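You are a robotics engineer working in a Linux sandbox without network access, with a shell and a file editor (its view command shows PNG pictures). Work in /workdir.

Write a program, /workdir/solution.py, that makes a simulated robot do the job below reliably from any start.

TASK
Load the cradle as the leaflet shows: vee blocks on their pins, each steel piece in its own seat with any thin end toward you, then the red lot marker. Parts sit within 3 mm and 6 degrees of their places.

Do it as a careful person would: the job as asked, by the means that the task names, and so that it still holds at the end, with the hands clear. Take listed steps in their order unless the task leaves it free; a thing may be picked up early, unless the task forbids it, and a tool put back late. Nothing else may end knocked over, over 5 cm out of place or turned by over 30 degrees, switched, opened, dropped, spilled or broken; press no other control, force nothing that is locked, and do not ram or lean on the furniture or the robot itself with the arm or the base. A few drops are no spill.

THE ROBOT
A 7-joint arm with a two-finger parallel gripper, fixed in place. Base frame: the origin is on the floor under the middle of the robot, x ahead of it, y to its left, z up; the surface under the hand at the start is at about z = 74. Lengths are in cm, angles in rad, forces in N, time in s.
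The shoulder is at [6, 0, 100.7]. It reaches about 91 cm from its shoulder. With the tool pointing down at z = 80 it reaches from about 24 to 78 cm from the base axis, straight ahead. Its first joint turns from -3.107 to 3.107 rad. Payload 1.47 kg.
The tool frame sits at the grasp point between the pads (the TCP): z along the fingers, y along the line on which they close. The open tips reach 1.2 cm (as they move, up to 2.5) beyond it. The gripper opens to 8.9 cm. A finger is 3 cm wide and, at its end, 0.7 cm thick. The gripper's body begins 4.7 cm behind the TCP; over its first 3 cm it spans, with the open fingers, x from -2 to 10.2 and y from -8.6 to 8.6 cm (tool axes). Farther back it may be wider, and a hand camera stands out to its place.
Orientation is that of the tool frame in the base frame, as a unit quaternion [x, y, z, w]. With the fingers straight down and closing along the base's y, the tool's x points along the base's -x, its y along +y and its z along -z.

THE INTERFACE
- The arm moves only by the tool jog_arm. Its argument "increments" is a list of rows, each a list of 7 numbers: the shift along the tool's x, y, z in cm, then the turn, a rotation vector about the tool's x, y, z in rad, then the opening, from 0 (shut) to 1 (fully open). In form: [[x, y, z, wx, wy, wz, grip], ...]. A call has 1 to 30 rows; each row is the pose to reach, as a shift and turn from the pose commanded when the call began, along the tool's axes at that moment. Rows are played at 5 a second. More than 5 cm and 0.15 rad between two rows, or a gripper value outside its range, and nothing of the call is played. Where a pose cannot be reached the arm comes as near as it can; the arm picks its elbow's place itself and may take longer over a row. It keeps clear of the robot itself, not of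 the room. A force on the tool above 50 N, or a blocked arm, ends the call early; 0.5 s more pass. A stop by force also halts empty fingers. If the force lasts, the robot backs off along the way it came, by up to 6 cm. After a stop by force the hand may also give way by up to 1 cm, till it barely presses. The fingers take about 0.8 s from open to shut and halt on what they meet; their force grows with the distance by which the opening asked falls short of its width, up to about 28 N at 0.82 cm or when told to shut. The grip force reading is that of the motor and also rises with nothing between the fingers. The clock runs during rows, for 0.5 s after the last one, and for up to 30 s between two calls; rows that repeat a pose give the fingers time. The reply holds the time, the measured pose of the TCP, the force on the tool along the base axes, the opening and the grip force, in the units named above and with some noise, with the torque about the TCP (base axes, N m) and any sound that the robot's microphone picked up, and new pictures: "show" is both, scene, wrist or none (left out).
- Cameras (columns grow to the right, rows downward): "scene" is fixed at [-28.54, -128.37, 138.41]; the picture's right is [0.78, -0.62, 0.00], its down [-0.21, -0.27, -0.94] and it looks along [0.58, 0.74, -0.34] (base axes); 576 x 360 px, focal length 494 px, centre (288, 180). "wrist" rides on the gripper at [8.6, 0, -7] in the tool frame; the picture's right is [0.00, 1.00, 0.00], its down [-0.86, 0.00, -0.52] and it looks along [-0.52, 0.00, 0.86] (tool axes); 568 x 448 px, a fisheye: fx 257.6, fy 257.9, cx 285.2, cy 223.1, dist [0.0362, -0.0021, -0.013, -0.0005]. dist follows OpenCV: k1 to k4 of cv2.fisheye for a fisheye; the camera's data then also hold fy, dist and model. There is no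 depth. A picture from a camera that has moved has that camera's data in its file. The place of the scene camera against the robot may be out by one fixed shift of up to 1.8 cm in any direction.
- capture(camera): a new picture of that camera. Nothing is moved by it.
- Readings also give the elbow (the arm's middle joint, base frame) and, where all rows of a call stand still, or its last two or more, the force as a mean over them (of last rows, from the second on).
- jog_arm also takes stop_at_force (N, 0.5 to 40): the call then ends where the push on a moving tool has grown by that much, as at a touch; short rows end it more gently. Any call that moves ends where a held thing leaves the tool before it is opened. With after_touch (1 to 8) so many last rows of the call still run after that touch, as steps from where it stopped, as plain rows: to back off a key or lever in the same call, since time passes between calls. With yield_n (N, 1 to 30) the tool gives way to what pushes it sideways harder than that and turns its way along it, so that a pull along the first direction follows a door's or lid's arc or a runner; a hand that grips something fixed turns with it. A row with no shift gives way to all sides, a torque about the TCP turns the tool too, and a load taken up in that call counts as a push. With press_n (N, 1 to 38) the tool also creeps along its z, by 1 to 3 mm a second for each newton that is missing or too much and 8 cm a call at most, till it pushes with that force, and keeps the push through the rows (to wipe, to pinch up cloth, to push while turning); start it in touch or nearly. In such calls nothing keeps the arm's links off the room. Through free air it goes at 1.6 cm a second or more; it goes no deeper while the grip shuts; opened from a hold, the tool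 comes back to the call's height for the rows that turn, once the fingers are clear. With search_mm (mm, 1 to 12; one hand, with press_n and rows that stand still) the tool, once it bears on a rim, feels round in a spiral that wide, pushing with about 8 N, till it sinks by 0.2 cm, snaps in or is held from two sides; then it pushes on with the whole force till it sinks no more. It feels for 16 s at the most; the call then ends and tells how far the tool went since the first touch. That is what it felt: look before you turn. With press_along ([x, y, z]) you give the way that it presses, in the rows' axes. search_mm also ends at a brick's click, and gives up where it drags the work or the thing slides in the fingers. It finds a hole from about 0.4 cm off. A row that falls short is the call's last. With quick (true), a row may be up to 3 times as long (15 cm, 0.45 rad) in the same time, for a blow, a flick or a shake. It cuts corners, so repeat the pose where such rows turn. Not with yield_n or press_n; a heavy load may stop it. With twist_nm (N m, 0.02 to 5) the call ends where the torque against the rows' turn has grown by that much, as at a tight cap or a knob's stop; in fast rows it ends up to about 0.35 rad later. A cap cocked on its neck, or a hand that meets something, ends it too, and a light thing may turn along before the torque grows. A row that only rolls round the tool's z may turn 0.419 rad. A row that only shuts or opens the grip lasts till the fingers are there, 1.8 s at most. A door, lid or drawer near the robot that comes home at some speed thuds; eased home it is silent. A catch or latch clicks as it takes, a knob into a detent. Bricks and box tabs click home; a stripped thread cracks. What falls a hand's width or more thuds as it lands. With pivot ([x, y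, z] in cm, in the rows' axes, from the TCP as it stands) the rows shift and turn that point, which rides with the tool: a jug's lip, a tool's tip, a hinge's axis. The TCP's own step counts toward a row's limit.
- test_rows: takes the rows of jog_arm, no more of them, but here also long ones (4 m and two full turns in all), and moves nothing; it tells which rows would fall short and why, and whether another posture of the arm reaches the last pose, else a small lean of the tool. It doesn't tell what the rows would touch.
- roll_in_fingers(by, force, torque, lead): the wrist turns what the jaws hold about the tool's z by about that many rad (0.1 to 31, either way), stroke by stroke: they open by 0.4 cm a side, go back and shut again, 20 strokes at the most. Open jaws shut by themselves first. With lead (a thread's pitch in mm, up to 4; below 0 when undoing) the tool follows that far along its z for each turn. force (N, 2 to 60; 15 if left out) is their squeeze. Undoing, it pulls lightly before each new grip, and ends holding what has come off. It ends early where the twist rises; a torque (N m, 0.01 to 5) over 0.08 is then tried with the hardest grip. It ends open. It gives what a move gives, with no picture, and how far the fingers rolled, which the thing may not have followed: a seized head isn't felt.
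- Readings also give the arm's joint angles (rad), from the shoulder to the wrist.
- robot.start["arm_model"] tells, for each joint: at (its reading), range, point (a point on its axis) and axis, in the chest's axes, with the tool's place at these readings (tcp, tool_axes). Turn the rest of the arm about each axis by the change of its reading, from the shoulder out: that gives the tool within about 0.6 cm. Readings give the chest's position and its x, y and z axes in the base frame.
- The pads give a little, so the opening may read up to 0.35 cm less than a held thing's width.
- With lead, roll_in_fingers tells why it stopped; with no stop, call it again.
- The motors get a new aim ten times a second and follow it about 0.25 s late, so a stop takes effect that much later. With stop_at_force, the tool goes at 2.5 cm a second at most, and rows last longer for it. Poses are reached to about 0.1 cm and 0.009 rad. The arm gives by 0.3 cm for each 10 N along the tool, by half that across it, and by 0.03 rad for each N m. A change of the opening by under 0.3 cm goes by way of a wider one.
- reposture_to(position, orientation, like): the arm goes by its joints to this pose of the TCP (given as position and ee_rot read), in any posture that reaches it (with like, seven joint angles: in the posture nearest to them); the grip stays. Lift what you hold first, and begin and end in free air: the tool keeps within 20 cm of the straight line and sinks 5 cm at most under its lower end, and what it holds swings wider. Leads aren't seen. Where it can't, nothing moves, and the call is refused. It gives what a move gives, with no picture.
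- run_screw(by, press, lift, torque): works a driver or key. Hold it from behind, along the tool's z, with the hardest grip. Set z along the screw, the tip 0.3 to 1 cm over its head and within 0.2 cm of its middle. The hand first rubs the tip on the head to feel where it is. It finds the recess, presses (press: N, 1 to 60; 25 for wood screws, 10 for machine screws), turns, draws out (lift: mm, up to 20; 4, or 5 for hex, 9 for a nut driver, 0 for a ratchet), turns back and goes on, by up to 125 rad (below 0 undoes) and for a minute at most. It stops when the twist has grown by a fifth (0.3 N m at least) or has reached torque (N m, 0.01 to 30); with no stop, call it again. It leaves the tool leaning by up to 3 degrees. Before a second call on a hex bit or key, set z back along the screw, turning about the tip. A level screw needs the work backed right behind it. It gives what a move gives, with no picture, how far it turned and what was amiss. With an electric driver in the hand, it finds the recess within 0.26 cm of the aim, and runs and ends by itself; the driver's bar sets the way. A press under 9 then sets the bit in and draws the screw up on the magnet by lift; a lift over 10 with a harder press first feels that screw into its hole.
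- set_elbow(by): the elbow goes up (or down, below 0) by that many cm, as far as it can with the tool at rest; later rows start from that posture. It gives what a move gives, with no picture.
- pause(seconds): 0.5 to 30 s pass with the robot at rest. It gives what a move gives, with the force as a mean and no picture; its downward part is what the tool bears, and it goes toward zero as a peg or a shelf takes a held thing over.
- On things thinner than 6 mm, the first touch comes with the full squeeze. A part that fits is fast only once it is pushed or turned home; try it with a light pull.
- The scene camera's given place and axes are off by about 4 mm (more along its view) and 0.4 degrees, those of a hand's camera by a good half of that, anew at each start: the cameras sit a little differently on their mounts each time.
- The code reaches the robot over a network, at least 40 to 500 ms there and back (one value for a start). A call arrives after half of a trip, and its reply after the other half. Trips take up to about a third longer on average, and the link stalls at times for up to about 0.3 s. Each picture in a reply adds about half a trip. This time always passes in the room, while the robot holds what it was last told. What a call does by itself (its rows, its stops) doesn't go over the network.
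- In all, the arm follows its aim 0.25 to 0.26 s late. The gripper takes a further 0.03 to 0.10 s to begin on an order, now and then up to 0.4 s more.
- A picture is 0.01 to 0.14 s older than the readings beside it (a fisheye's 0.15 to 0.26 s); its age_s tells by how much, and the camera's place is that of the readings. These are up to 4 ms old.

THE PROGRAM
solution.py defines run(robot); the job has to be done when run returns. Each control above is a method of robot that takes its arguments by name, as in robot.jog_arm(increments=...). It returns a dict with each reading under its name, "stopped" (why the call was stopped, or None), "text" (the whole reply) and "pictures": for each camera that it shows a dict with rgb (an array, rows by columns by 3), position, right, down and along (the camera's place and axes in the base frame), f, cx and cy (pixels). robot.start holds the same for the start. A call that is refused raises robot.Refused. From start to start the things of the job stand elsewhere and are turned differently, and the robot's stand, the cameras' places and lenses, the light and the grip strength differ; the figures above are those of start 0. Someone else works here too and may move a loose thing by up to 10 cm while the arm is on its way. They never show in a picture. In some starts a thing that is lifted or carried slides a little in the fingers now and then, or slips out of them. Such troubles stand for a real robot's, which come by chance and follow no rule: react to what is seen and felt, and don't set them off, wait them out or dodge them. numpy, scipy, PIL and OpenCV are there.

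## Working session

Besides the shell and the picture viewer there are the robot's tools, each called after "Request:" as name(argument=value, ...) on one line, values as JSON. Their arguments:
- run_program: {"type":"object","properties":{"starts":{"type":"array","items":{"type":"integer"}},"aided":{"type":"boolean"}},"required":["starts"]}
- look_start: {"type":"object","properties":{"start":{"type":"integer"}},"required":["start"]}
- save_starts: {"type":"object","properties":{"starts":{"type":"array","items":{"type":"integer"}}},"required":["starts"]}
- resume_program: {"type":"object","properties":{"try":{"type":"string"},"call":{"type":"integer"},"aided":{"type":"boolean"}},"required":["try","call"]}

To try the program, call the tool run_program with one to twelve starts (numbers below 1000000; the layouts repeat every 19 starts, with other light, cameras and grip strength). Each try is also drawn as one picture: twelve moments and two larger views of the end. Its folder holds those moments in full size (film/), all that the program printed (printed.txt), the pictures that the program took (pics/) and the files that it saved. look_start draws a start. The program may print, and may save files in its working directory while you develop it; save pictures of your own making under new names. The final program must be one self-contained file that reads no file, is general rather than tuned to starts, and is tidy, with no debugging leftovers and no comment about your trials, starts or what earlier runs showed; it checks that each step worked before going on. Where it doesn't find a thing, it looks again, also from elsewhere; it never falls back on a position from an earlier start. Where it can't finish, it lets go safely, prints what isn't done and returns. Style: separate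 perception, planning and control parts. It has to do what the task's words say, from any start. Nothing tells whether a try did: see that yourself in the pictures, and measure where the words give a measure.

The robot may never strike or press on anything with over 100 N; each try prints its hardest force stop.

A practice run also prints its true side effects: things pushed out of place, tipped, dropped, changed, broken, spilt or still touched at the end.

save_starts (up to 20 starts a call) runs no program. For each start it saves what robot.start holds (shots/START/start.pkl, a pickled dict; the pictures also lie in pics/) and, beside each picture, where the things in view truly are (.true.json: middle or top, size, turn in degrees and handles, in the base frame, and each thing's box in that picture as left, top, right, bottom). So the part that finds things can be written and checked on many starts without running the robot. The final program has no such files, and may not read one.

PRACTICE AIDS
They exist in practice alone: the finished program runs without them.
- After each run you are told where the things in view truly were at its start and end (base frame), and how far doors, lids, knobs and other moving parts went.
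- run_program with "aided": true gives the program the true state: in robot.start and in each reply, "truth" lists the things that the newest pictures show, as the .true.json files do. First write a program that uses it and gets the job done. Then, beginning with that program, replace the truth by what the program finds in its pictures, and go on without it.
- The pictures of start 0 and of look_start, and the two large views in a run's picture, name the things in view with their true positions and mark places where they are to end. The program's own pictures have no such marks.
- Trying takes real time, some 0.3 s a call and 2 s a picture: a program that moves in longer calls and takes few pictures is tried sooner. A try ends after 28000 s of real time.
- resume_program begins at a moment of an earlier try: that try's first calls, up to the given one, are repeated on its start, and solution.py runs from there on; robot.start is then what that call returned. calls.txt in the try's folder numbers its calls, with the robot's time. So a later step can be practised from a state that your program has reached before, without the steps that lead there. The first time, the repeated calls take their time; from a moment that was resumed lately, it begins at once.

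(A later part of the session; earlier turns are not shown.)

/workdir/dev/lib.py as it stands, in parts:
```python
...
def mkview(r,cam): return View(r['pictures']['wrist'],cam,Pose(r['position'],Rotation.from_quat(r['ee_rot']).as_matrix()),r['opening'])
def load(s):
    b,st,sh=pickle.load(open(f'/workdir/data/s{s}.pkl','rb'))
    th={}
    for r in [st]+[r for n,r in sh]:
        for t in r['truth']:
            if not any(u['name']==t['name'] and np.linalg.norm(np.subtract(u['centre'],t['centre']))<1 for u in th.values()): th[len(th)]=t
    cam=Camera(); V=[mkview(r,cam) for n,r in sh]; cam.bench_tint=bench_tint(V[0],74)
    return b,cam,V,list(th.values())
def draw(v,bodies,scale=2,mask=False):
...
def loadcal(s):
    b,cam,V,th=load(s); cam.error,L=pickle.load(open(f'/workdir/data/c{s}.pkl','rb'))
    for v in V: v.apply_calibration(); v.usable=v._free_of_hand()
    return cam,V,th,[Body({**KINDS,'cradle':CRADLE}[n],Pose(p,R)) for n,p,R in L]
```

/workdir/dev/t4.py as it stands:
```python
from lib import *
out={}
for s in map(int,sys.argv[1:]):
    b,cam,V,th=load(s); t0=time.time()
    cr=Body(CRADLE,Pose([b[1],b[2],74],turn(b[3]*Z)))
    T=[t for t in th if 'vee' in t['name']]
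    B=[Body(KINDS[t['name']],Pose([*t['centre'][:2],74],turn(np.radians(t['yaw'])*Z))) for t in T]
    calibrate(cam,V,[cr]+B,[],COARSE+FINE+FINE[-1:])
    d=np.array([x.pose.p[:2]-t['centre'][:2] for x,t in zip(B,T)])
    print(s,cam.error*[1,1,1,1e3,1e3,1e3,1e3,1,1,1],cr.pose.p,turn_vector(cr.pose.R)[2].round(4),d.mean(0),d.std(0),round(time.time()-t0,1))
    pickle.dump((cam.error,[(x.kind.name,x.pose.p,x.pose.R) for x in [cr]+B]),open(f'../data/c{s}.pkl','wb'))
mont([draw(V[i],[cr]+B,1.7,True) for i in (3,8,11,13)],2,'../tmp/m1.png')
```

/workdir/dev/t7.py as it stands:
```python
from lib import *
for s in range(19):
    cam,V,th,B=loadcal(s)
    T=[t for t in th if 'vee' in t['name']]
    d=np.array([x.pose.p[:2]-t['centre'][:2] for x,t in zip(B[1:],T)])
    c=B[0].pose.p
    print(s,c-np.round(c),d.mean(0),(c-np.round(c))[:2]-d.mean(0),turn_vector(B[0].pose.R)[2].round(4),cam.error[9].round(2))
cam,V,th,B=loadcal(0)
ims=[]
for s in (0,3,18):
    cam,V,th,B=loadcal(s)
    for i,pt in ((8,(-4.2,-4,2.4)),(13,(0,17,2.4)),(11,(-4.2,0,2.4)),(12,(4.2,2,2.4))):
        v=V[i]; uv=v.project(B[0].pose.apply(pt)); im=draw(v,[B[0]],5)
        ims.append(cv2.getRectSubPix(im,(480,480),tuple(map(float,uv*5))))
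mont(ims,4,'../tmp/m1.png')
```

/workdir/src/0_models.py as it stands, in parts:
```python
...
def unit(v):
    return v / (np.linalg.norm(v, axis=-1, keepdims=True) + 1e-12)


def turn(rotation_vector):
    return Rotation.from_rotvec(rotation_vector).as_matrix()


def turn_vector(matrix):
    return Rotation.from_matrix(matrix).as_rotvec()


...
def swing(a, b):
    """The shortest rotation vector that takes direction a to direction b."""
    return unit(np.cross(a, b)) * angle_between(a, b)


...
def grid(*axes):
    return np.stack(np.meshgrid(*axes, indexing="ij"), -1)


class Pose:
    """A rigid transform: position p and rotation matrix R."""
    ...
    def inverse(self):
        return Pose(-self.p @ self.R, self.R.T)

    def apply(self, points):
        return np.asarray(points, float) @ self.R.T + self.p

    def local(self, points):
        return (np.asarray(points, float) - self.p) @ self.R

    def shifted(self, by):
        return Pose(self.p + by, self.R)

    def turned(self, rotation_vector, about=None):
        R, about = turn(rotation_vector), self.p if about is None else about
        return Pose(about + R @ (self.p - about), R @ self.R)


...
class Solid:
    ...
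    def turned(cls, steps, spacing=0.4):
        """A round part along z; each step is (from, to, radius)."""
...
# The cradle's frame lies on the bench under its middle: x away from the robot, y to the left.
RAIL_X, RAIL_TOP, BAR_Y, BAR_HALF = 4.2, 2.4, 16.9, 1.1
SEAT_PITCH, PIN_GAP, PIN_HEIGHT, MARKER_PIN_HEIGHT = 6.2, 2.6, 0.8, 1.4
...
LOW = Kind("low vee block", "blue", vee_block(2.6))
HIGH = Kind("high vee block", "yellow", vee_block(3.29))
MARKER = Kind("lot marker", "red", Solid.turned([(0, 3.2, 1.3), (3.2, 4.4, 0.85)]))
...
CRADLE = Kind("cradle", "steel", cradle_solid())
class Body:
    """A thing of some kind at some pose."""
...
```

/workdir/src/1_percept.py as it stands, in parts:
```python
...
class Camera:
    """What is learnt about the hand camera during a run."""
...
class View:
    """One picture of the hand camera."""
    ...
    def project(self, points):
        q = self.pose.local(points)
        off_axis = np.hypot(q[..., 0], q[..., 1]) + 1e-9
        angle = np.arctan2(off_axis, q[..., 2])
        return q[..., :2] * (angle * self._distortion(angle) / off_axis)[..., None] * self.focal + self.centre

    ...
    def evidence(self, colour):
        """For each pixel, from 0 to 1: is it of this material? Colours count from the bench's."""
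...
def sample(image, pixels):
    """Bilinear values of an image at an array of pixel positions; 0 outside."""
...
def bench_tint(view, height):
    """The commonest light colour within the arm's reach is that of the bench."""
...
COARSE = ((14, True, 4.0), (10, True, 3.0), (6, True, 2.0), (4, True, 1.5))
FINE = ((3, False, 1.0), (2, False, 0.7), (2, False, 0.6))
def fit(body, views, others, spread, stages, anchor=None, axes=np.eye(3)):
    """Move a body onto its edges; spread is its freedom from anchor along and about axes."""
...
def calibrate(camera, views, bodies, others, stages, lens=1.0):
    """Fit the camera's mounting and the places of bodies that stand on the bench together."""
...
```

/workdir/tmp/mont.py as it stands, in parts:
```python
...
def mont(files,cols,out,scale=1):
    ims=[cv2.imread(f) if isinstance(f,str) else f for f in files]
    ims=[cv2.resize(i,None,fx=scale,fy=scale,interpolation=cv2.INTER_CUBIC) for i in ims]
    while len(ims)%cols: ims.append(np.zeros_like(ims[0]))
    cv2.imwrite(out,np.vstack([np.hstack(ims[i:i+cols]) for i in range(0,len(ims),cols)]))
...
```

View /workdir/tmp/m1.png

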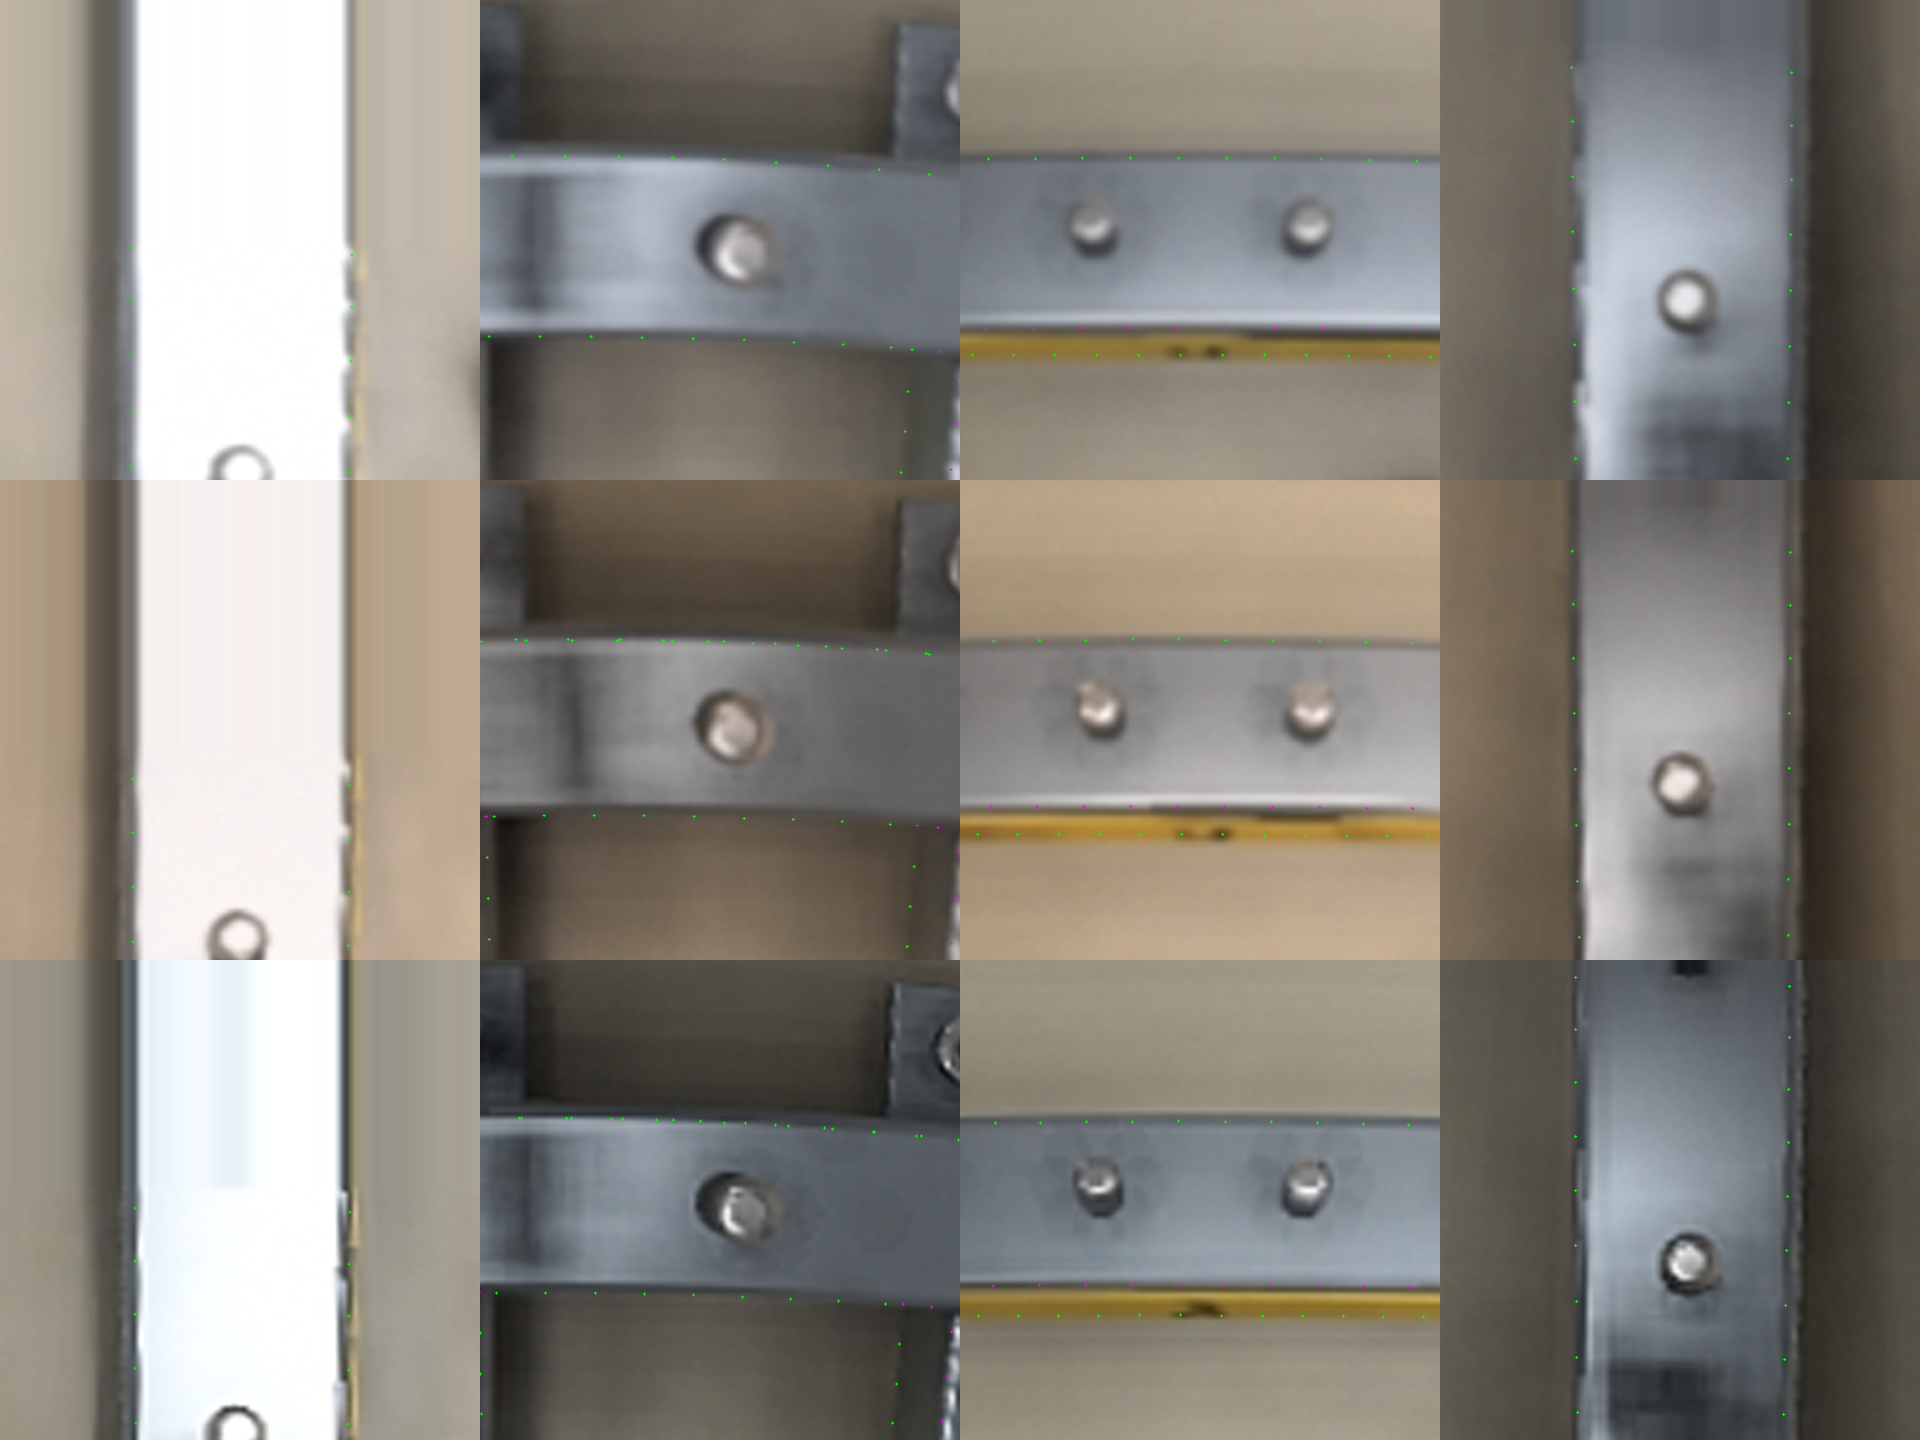

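```bash
cd /workdir && python - <<'E'
import re
p='src/0_models.py'; s=open(p).read()
s=s.replace("RAIL_X, RAIL_TOP, BAR_Y, BAR_HALF = 4.2, 2.4, 16.9, 1.1","RAIL_X, RAIL_TOP, BAR_Y, BAR_HALF = 4.2, 2.4, 17.0, 1.15")
open(p,'w').write(s)
E
cat > dev/exp1.py <<'E'

import pickle
np.set_printoptions(suppress=True,precision=2,linewidth=200)
DOWN=np.diag([1.,-1,-1]); CAMP=np.array([8.6,0,-7.0])
def topolar(P):
    p,R=P.p,P.R
    az=np.arctan2(p[1],p[0]-6); M=turn(-az*Z)@R@DOWN; sw=swing(Z,M[:,2]); T=turn(sw).T@M
    return np.array([az,np.hypot(p[0]-6,p[1]),p[2],sw[0],sw[1],np.arctan2(T[1,0],T[0,0])])
def frompolar(q):
    return Pose([6+q[1]*np.cos(q[0]),q[1]*np.sin(q[0]),q[2]],turn(q[0]*Z)@turn([q[3],q[4],0])@turn(q[5]*Z)@DOWN)
class Arm:
    def __init__(s,robot):
        s.r=robot; s.grip=1.0; s.upd(robot.start); s.aim=s.tool; s.cam=Camera(); s.shots=[]
    def upd(s,rep):
        s.rep=rep; s.tool=Pose(rep['position'],Rotation.from_quat(rep['ee_rot']).as_matrix()); return rep
    def play(s,poses,**kw):
        rows=[[*map(float,s.aim.local(P.p)),*map(float,turn_vector(s.aim.R.T@P.R)),s.grip] for P in poses]
        a=s.aim; s.upd(s.r.jog_arm(increments=rows,**kw)); s.aim=poses[-1]
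        if s.rep['stopped'] or 'press_n' in kw or 'yield_n' in kw: s.aim=Pose(s.tool.p,s.aim.R)
    def go(s,P,**kw):
        a=topolar(s.aim); b=topolar(P); j7=s.rep['joint angles'][6]
        a[5]+=2*np.pi*np.round((-j7-a[5])/(2*np.pi)); d=b-a
        n=int(np.ceil(max(1e-3,np.linalg.norm([d[0]*max(a[1],b[1]),d[1],d[2]])/4.5,(abs(d[0]+d[5])+np.hypot(d[3],d[4])+0.6*abs(d[0]))/0.14)))
        poses=[frompolar(a+d*k/n) for k in range(1,n+1)]; poses+=poses[-1:]*2
        while len(poses)>20: s.play(poses[:20]); poses=poses[20:]
        s.play(poses,**kw)
    def line(s,P,step=1.0,hold=1,**kw):
        d=P.p-s.aim.p; w=turn_vector(P.R@s.aim.R.T); n=int(np.ceil(max(1e-3,np.linalg.norm(d)/step,np.linalg.norm(w)/.1)))
        s.play([s.aim.turned(w*k/n).shifted(d*k/n) for k in range(1,n+1)]+[P]*hold,**kw)
    def servo(s,P):
        out=[]
        for i in range(5):
            e=P.p-s.tool.p; out.append(np.linalg.norm(e[:2]).round(2))
            if np.linalg.norm(e[:2])<.04: break
            s.line(Pose(s.aim.p+e*.7,P.R))
        return np.array(out)
    def view(s):
        s.shots.append(s.rep); return View(s.rep['pictures']['wrist'],s.cam,s.tool,s.rep['opening'])
def setup(robot):
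    a=Arm(robot); st=robot.start
    a.go(frompolar([-0.1,42,110,0,-0.45,0]),show='wrist'); V=[a.view()]; a.cam.bench_tint=bench_tint(V[0],74); th=a.rep['truth']
    a.upd(robot.set_elbow(by=20))
    O=Pose([49,-11,74])
    for u,v,h,yaw,tilt in ((-10,25,30,.2,.45),(-8,0,30,0,.45),(2,-16,19,-np.pi/2,0),(9,0,19,0,0),(4,0,17,np.pi/2,0),(-2,18,19,np.pi/2,0)):
        R=turn(yaw*Z)@turn([0,-tilt,0])@DOWN; a.go(Pose(O.apply([u,v,h])-R@CAMP,R),show='wrist'); V.append(a.view())
    K={k.name:k for k in (LOW,HIGH,MARKER)}
    B=[Body(K[t['name']],Pose([*t['centre'][:2],74],turn(np.radians(t['yaw'])*Z))) for t in th if t['name'] in K]
    cr=Body(CRADLE,O); calibrate(a.cam,V,[cr]+B,[],COARSE+FINE)
    print(cr.pose.p,a.cam.error)
    return a,cr,B,th
def run(robot):
    a,cr,B,th=setup(robot)
    for kind,seat,H in ((LOW,Pose([-4.2,0,2.4],turn(np.pi/2*Z)),3.0),(MARKER,Pose([0,17,2.4],turn(np.pi/2*Z)),3.5)):
        b=min((b for b in B if b.kind is kind),key=lambda b:np.linalg.norm(b.pose.p-[48,14,74]))
        R=b.pose.R if b.pose.R[0,0]>0 else b.pose.R@turn(np.pi*Z)
        if kind is MARKER: R=turn(np.pi/2*Z)
        G=Pose(b.pose.p+H*Z,R@DOWN); a.grip=.5
        a.go(G.shifted(8*Z),show='wrist'); a.view(); a.line(G); print('servo',a.servo(G)); a.line(a.aim,show='wrist'); a.view()
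        a.grip=0; a.line(a.aim,hold=3,show='wrist'); v=a.view(); print(a.rep['opening'],a.rep['grip_force'])
        h=Body(kind,b.pose); fit(h,[v],[],[.3,.3,.3,.05,.05,.05],COARSE[2:]+FINE); print('at grasp',a.tool.local(h.pose.p),a.tool.local(b.pose.p))
        inhand=Pose([0,0,H],DOWN)
        a.line(G.shifted(8*Z),2)
        T=cr.pose@seat@inhand.inverse(); up=1.3 if kind is LOW else 2.0
        a.go(T.shifted(6*Z)); a.line(T.shifted(up*Z),hold=2,show='wrist'); v=a.view()
        h=Body(kind,a.tool@inhand); fit(h,[v],[],[.3,.3,.3,.05,.05,.05],COARSE[2:]+FINE); print('in hand',a.tool.local(h.pose.p),turn_vector(h.pose.R@seat.R.T)*100)
        c=Body(CRADLE,cr.pose); fit(c,[v],[h],[1,1,.05,1e-4,1e-4,.1],FINE); print('cradle',c.pose.p-cr.pose.p)
        for dx,dy in [(0,0)]+[(s*d*i,s*d*(1-i)) for i in (1,0) for s in (-1,1) for d in (.1,.2,.3,.4)]:
            P=T.shifted([dx,dy,up]); a.line(P,.5); sv=a.servo(P); p0=a.tool.p-T.p
            a.line(a.aim.shifted(-(up+.4)*Z),.2,hold=0,stop_at_force=8)
            print(dx,dy,sv,p0,'->',a.tool.p-T.p,a.rep['contact_force'],bool(a.rep['stopped']),a.rep['opening'],a.rep.get('sound'))
            a.line(a.aim.shifted((T.p[2]+up-a.aim.p[2])*Z),.5)
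        a.line(T.shifted(up*Z),hold=2,show='wrist'); v=a.view()
        h=Body(kind,a.tool@inhand); fit(h,[v],[],[.3,.3,.3,.05,.05,.05],COARSE[2:]+FINE); print('in hand',a.tool.local(h.pose.p),turn_vector(h.pose.R@seat.R.T)*100)
        P=T.shifted([.3,.3,up]); a.line(P,.5); a.servo(P); a.line(a.aim.shifted(-(up+.4)*Z),.2,hold=0,stop_at_force=4); print(a.tool.p-T.p)
        a.play([a.aim]*5,press_n=10,search_mm=6); print(a.tool.p-T.p,a.rep['text'])
        a.grip=.42; a.line(a.aim,hold=2); a.line(a.aim.shifted(8*Z),show='wrist'); a.view()
        print([t for t in a.rep['truth'] if t['foot_top_z'][0]>75])
    pickle.dump(a.shots,open('shots.pkl','wb'))
E
cat src/0_models.py src/1_percept.py dev/exp1.py > solution.py
```

```text
(no output)
```

Request:
run_program(starts=[18], aided=true)

```text
start 18: the program ran to its end; ended at 360 s after 243 calls; force stops 0; side effects: none; picture: runs/009_start18/film.png
truly, at the start (base frame, cm): low vee block middle [48.1, 15.2, 75.3], turned -158.0 degrees; low vee block middle [27.9, -6.3, 75.3], turned -173.0 degrees; low vee block middle [36.5, 21.3, 75.3], turned 86.0 degrees; low vee block middle [46.4, 33.7, 75.3], turned -76.0 degrees; low vee block middle [63.9, 17.7, 75.3], turned -96.0 degrees; low vee block middle [33.7, -0.5, 75.3], turned -34.0 degrees; low vee block middle [71.0, 29.8, 75.3], turned 117.0 degrees; high vee block middle [61.9, 4.7, 75.6], turned -125.0 degrees; high vee block middle [31.5, -12.3, 75.6], turned 30.0 degrees; low vee block middle [29.7, 7.5, 75.3], turned 53.0 degrees; lot marker middle [59.6, -2.5, 76.2], turned 30.0 degrees; dark round blank middle [51.6, -47.7, 76.8], turned 8.0 degrees; bright round blank middle [47.3, -58.6, 75.7], turned -1.0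 degrees; rusty stepped blank middle [63.1, -47.0, 76.0], turned -83.0 degrees; rusty stepped blank middle [39.5, -50.7, 76.9], turned 8.0 degrees; flanged shaft middle [36.3, -22.6, 75.4], turned 146.0 degrees
truly, at the end (base frame, cm): low vee block middle [44.9, -11.0, 77.7], turned -90.0 degrees; low vee block middle [27.9, -6.3, 75.3], turned -173.0 degrees; low vee block middle [36.5, 21.3, 75.3], turned 86.0 degrees; low vee block middle [46.4, 33.7, 75.3], turned -76.0 degrees; low vee block middle [63.9, 17.7, 75.3], turned -96.0 degrees; low vee block middle [33.7, -0.5, 75.3], turned -34.0 degrees; low vee block middle [71.0, 29.8, 75.3], turned 117.0 degrees; high vee block middle [61.9, 4.7, 75.6], turned -125.0 degrees; high vee block middle [31.5, -12.3, 75.6], turned 30.0 degrees; low vee block middle [29.7, 7.5, 75.3], turned 53.0 degrees; lot marker middle [49.1, 6.0, 78.6], turned 32.0 degrees; dark round blank middle [51.6, -47.7, 76.8], turned 8.0 degrees; bright round blank middle [47.3, -58.6, 75.7], turned -1.0 degrees; rusty stepped blank middle [63.1, -47.0, 76.0], turned -83.0 degrees; rusty stepped blank middle [39.5, -50.7, 76.9], turned 8.0 degrees; flanged shaft middle [36.3, -22.6, 75.4], turned 146.0 degrees
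0.02  1.63] [0.7, 0.5, 0.4] True 2.55 None
0.1 0.0 [0.07 0.03] [ 0.12 -0.01  1.94] -> [0.09 0.05 1.46] [-0.9, -0.1, 0.8] True 2.55 None
0.2 0.0 [0.03] [ 0.21 -0.03  2.01] -> [0.15 0.02 1.52] [-1.9, 1.0, 2.6] True 2.55 None
0.3 0.0 [0.04 0.07 0.06 0.05 0.04] [ 0.27 -0.01  2.  ] -> [0.3  0.02 1.63] [0.3, 0.9, 0.0] True 2.55 None
0.4 0.0 [0.11 0.01] [0.4  0.01 1.93] -> [0.48 0.   1.61] [-1.0, -1.1, 0.3] True 2.55 None
-0.0 -0.1 [0.08 0.07 0.04] [-0.03 -0.13  1.99] -> [ 0.02 -0.04  0.04] [0.1, 0.7, 0.5] True 2.55 None
-0.0 -0.2 [0.04] [ 0.03 -0.22  1.93] -> [ 0.09 -0.26  1.61] [-1.3, 0.0, 0.3] True 2.55 None
-0.0 -0.3 [0.1  0.02] [-0.01 -0.28  1.93] -> [ 0.   -0.02  0.01] [-1.1, 2.2, 1.0] True 2.55 None
-0.0 -0.4 [0.25 0.08 0.09 0.03] [ 0.02 -0.38  2.08] -> [ 0.06 -0.45  1.63] [0.3, -0.1, 0.7] True 2.55 None
0.0 0.1 [0.05 0.04 0.04 0.04 0.1 ] [-0.04  0.15  1.91] -> [-0.01  0.07  0.  ] [0.5, -1.4, 0.9] True 2.55 None
0.0 0.2 [0.11 0.09 0.09 0.02] [0.01 0.19 1.99] -> [0.08 0.1  1.45] [-1.7, -1.0, 1.7] True 2.55 None
0.0 0.3 [0.09 0.08 0.05 0.07 0.05] [-0.04  0.3   2.  ] -> [0.06 0.28 1.59] [0.7, 0.8, 0.4] True 2.55 None
0.0 0.4 [0.1  0.08 0.04 0.03] [0.03 0.4  2.06] -> [0.1  0.37 1.62] [0.1, 0.5, 0.9] True 2.55 None
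in hand [-0.17  0.04  3.68] [-4.75 -0.96 -0.  ]
[0.38 0.3  1.61]
[-0.03  0.07 -0.04] time: 355.7
position: [49.06, 6.13, 79.93]
ee_rot: [0.707, 0.707, -0.007, 0.012]
contact_force: [0.1, -0.4, 1.4]
mean force: [-0.84, -0.62, 6.15]
wrist_torque: [0.0, 0.02, 0.02]
opening: 2.55
grip_force: 20.5
joint angles: [-0.627, 0.244, 0.766, 2.365, -0.339, 0.621, -1.169]
elbow: [16.92, -3.35, 128.38]
joints allow a turn about the tool's z of: [4.363, -2.443]
the tool went since the first touch: [-0.46, -0.23, -1.64]
chest position: [0.01, -0.01, 100.68]
chest axes: [[1.0, 0.0, 0.0], [0.0, 1.0, 0.0], [0.0, 0.0, 1.0]]
stopped in row 5: it sank and bears again, or is held from two sides; the commanded pose is now the measured one
[{'name': 'low vee block', 'centre': [44.9, -11.0, 77.7], 'size': [4.4, 2.0, 2.6], 'yaw': -90.0, 'tilt': 0, 'foot_top_z': [76.4, 79.0]}, {'name': 'lot marker', 'centre': [49.1, 6.0, 78.6], 'size': [2.6, 2.6, 4.4], 'yaw': 32.0, 'tilt': 0, 'foot_top_z': [76.4, 80.8]}, {'name': 'dark round blank', 'centre': [51.6, -47.7, 76.8], 'size': [2.8, 13.0, 2.8], 'yaw': 8.0, 'tilt': 0, 'foot_top_z': [75.4, 78.2]}, {'name': 'rusty stepped blank', 'centre': [39.5, -50.7, 76.9], 'size': [3.0, 13.0, 3.0], 'yaw': 8.0, 'tilt': 0, 'foot_top_z': [75.4, 78.4]}]
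```

```bash
cd /workdir && cut -c1-200 runs/009_start18/printed.txt | grep -v -e '^chest' -e '^joint' -e '^elbow' | head -46; cd dev; python - <<'E'
from lib import *
S=pickle.load(open('../runs/009_start18/shots.pkl','rb'))
cam=Camera()
mont([draw(mkview(r,cam),[],1,i in (1,3)) for i,r in enumerate([S[k] for k in (7,8,9,10,11,12,15,17,18)])],3,'../tmp/m1.png')
print(S[7]['pictures']['wrist']['right'],S[7]['pictures']['wrist']['position'],S[7]['position'],S[7].keys())
E
```

```text
[ 49.08 -10.94  74.07] [ 0.08  0.05  0.1   0.   -0.   -0.    0.   -0.29 -0.19 -0.14]
servo [0.07 0.08 0.07 0.06 0.09]
2.01 20.6
at grasp [-0.18 -0.02  3.09] [-0.07 -0.02  3.03]
in hand [-0.07  0.02  3.04] [ 0.87  0.2  -0.91]
cradle [ 0.08  0.06 -0.03]
0 0 [0.07 0.01] [ 0.01 -0.    1.3 ] -> [0.03 0.03 0.01] [-0.6, 0.2, 0.8] True 2.01 None
-0.1 -0.0 [0.05 0.05 0.04 0.07 0.1 ] [-0.15 -0.04  1.3 ] -> [-0.02  0.06  0.05] [0.0, -0.3, 0.9] True 2.01 None
-0.2 -0.0 [0.14 0.1  0.03] [-0.17 -0.    1.39] -> [-0.03  0.07  0.03] [3.9, 0.9, -0.8] True 2.01 None
-0.3 -0.0 [0.14 0.09 0.01] [-0.31  0.01  1.3 ] -> [-0.28 -0.    1.02] [-0.1, -0.1, 0.6] True 2.01 None
-0.4 -0.0 [0.07 0.05 0.05 0.05 0.05] [-0.33 -0.06  1.29] -> [-0.27 -0.06  1.02] [0.7, 0.3, 0.4] True 2.01 None
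0.1 0.0 [0.09 0.05 0.04] [ 0.08 -0.03  1.3 ] -> [0.03 0.08 0.02] [-1.6, 0.6, 1.8] True 2.01 None
0.2 0.0 [0.09 0.11 0.08 0.06 0.06] [ 0.15 -0.04  1.27] -> [0.11 0.03 0.9 ] [-1.9, 0.2, 0.4] True 2.01 None
0.3 0.0 [0.08 0.07 0.09 0.04] [0.3  0.04 1.28] -> [0.31 0.04 1.02] [-0.3, 0.6, 0.9] True 2.01 None
0.4 0.0 [0.02] [ 0.38 -0.01  1.29] -> [ 0.43 -0.    1.01] [0.3, 1.3, 0.8] True 2.01 None
-0.0 -0.1 [0.05 0.05 0.05 0.07 0.04] [ 0.03 -0.08  1.29] -> [0.03 0.02 0.03] [0.7, 1.5, 1.0] True 2.01 None
-0.0 -0.2 [0.13 0.08 0.08 0.07 0.04] [ 0.02 -0.17  1.24] -> [ 0.04 -0.22  1.03] [0.0, 0.3, -0.1] True 2.01 None
-0.0 -0.3 [0.01] [ 0.   -0.29  1.24] -> [ 0.04 -0.31  1.04] [0.6, -0.1, -0.3] True 2.01 None
-0.0 -0.4 [0.07 0.06 0.06 0.05 0.06] [ 0.07 -0.36  1.3 ] -> [ 0.05 -0.35  1.02] [0.7, 0.5, 0.8] True 2.01 None
0.0 0.1 [0.05 0.05 0.01] [0.01 0.1  1.29] -> [0.02 0.09 0.02] [-0.4, 0.0, 0.5] True 2.01 None
0.0 0.2 [0.03] [-0.03  0.21  1.22] -> [0.03 0.09 0.  ] [-0.3, -0.9, 0.1] True 2.01 None
0.0 0.3 [0.14 0.05 0.07 0.06 0.06] [-0.03  0.27  1.29] -> [0.01 0.17 0.88] [-0.6, -2.5, 1.0] True 2.01 None
0.0 0.4 [0.17 0.03] [-0.01  0.43  1.25] -> [0.06 0.41 1.01] [0.4, 0.7, 1.3] True 2.01 None
in hand [-0.1   0.04  3.07] [ 1.   -0.12 -0.21]
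[0.29 0.3  1.02]
[-0.01  0.1  -0.02] time: 185.9
position: [44.87, -10.84, 79.45]
ee_rot: [0.706, 0.708, -0.001, 0.004]
contact_force: [0.7, -0.1, -0.3]
mean force: [-0.72, -0.07, 6.94]
wrist_torque: [0.01, -0.03, -0.02]
opening: 2.01
grip_force: 20.4
the tool went since the first touch: [-0.35, -0.19, -1.01]
stopped in row 5: it sank and bears again, or is held from two sides; the commanded pose is now the measured one
[{'name': 'low vee block', 'centre': [44.9, -11.0, 77.7], 'size': [4.4, 2.0, 2.6], 'yaw': -90.0, 'tilt': 0, 'foot_top_z': [76.4, 79.0]}, {'name': 'dark round blank', 'centre': [51.6, -47.7, 76.8], 'si
servo [0.08 0.06 0.08 0.07 0.07]
2.55 20.5
at grasp [-0.17  0.02  3.77] [-0.02 -0.12  3.53]
in hand [-0.16  0.01  3.71] [-4.94 -0.28  0.27]
cradle [-0.02  0.   -0.  ]
0 0 [0.05 0.06 0.05 0.06 0.06] [ 0.03 -0.01  1.97] -> [0.03 0.02 0.03] [-0.5, -0.2, 0.7] True 2.55 None
-0.1 -0.0 [0.11 0.01] [-0.09  0.    1.96] -> [-0.01  0.    0.05] [0.1, 0.5, -0.1] True 2.55 None
-0.2 -0.0 [0.03] [-0.2  -0.03  1.99] -> [-0.04  0.02  0.03] [2.9, 0.4, -0.4] True 2.55 None
-0.3 -0.0 [0.23 0.09 0.08 0.05 0.05] [-0.34 -0.04  1.99] -> [-0.06  0.02  0.03] [2.9, 0.4, 0.0] True 2.55 None
-0.4 -0.0 [0.27 0.06 0.06 0.03] [-0.39 -0.03  2.02] -> [-0.42  0.02  1.63] [0.7, 0.5, 0.4] True 2.55 None
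[ 0.369 -0.929 -0.   ] [56.11 18.56 92.1 ] [48.13, 15.33, 85.04] dict_keys(['stopped', 'text', 'time', 'position', 'ee_rot', 'contact_force', 'mean force', 'wrist_torque', 'opening', 'grip_force', 'joint angles', 'elbow', "joints allow a turn about the tool's z of", 'chest position', 'chest axes', 'truth', 'pictures'])
```

View /workdir/tmp/m1.png

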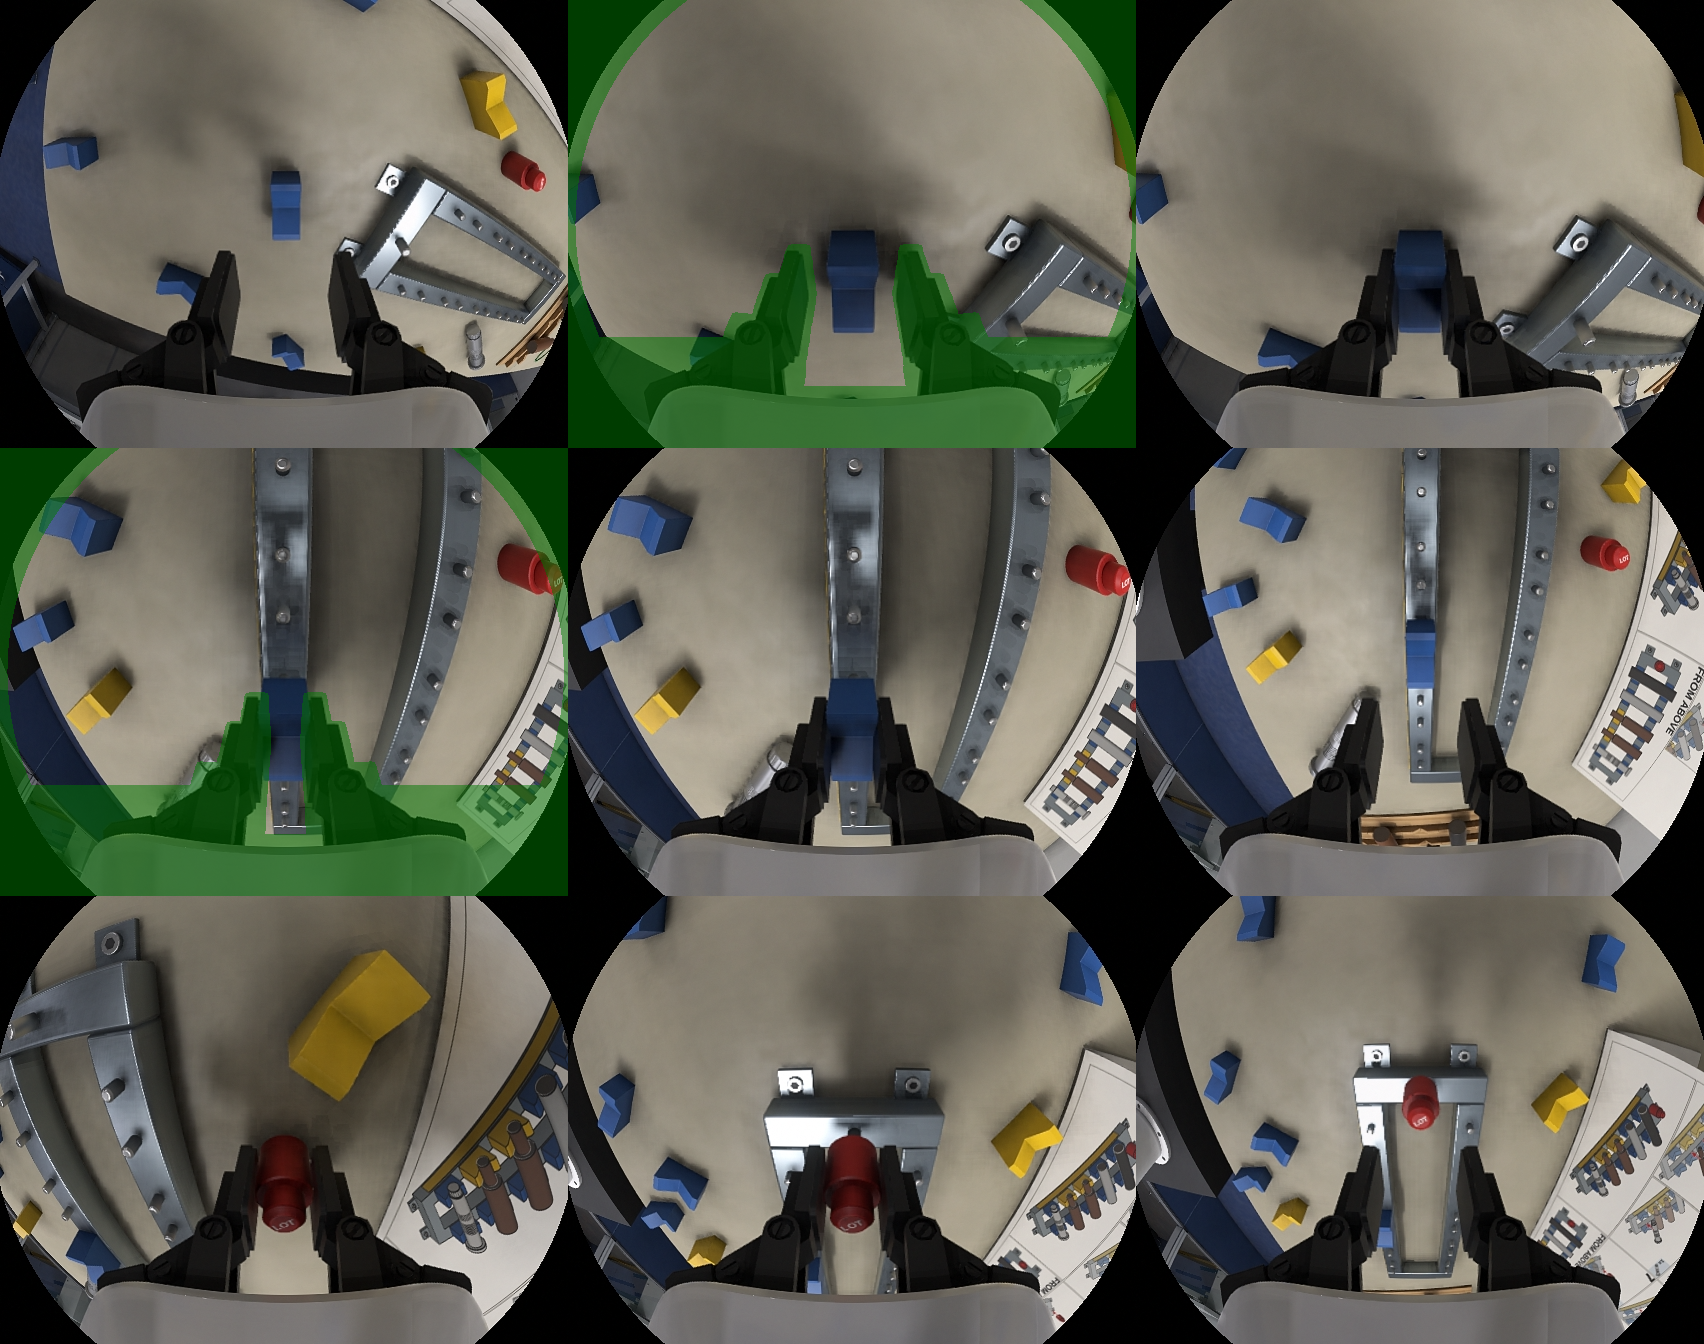

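```bash
cd /workdir/dev && python t4.py $(seq 0 9) > ../tmp/a.txt & cd /workdir/dev && python t4.py $(seq 10 18) > ../tmp/b.txt; wait; cd /workdir/dev; sed -i '/^cam,V,th,B=loadcal(0)/,$d' t7.py; python t7.py; cat > t8.py <<'E'
from lib import *
ims=[]
for s in map(int,sys.argv[1:]):
    cam,V,th,B=loadcal(s)
    P=B[0].pose.apply(grid(np.arange(32,-30,-.3),np.arange(56,-60,-.3),[1.8])[:,:,0])
    acc={c:0 for c in COLOURS}; W=1e-6; rgb=0
    for v in V[:7]:
        uv=v.project(P); d=v.pose.p-P; w=sample(v.usable,uv)*(unit(d)[...,2]**2)*(30/np.linalg.norm(d,axis=-1))**2; W=W+w
        for c in acc: acc[c]=acc[c]+w*sample(v.evidence(c),uv)
        rgb=rgb+w[...,None]*sample(v.rgb,uv)
    col=dict(blue=(255,0,0),yellow=(0,255,255),red=(0,0,255),rust=(255,0,255),wood=(0,110,0),steel=(255,255,255),bench=(50,50,50))
    im=sum((acc[c]/W)[...,None]*np.array(col[c]) for c in acc)
    ims.append(np.clip(np.vstack([(rgb/W[...,None])[...,::-1],im]),0,255).astype(np.uint8))
mont(ims,5,'../tmp/m1.png')
E
python t8.py $(seq 0 18)
```

```text
0 [0.138 0.072 0.095] [0.048 0.025] [0.09  0.047] 0.0001 -0.23
1 [0.011 0.114 0.09 ] [-0.046  0.076] [0.058 0.038] -0.0012 -0.3
2 [0.073 0.173 0.103] [-0.035  0.117] [0.108 0.056] 0.0013 -0.23
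3 [0.164 0.175 0.146] [0.061 0.16 ] [0.103 0.015] 0.0011 -0.19
4 [0.152 0.077 0.116] [0.038 0.024] [0.114 0.053] 0.0013 -0.22
5 [0.114 0.105 0.107] [0.048 0.068] [0.066 0.038] 0.001 -0.15
6 [ 0.061 -0.025  0.102] [-0.02   0.001] [ 0.081 -0.025] 0.0003 -0.24
7 [0.004 0.072 0.105] [-0.062  0.107] [ 0.066 -0.035] 0.0004 -0.24
8 [0.015 0.06  0.085] [-0.075  0.02 ] [0.09  0.041] 0.0011 -0.19
9 [ 0.027 -0.036  0.074] [-0.065 -0.088] [0.092 0.052] -0.0002 -0.23
10 [ 0.153 -0.008  0.018] [0.051 0.023] [ 0.102 -0.032] 0.0013 -0.14
11 [ 0.063 -0.089  0.011] [ 0.033 -0.07 ] [ 0.03  -0.019] -0.001 -0.19
12 [0.075 0.003 0.109] [-0.014 -0.027] [0.089 0.03 ] 0.0002 -0.16
13 [ 0.151 -0.043  0.023] [ 0.056 -0.048] [0.094 0.005] 0.0005 -0.19
14 [0.09  0.04  0.159] [-0.012  0.005] [0.102 0.035] -0.0003 -0.16
15 [ 0.139  0.006 -0.016] [ 0.094 -0.006] [0.045 0.012] -0.0001 -0.21
16 [0.114 0.17  0.133] [0.033 0.153] [0.081 0.017] -0.0003 -0.19
17 [0.075 0.326 0.134] [-0.031 -0.044] [0.106 0.371] 0.7854 -0.14
18 [0.074 0.113 0.146] [-0.024  0.091] [0.098 0.022] 0.0013 -0.12
```

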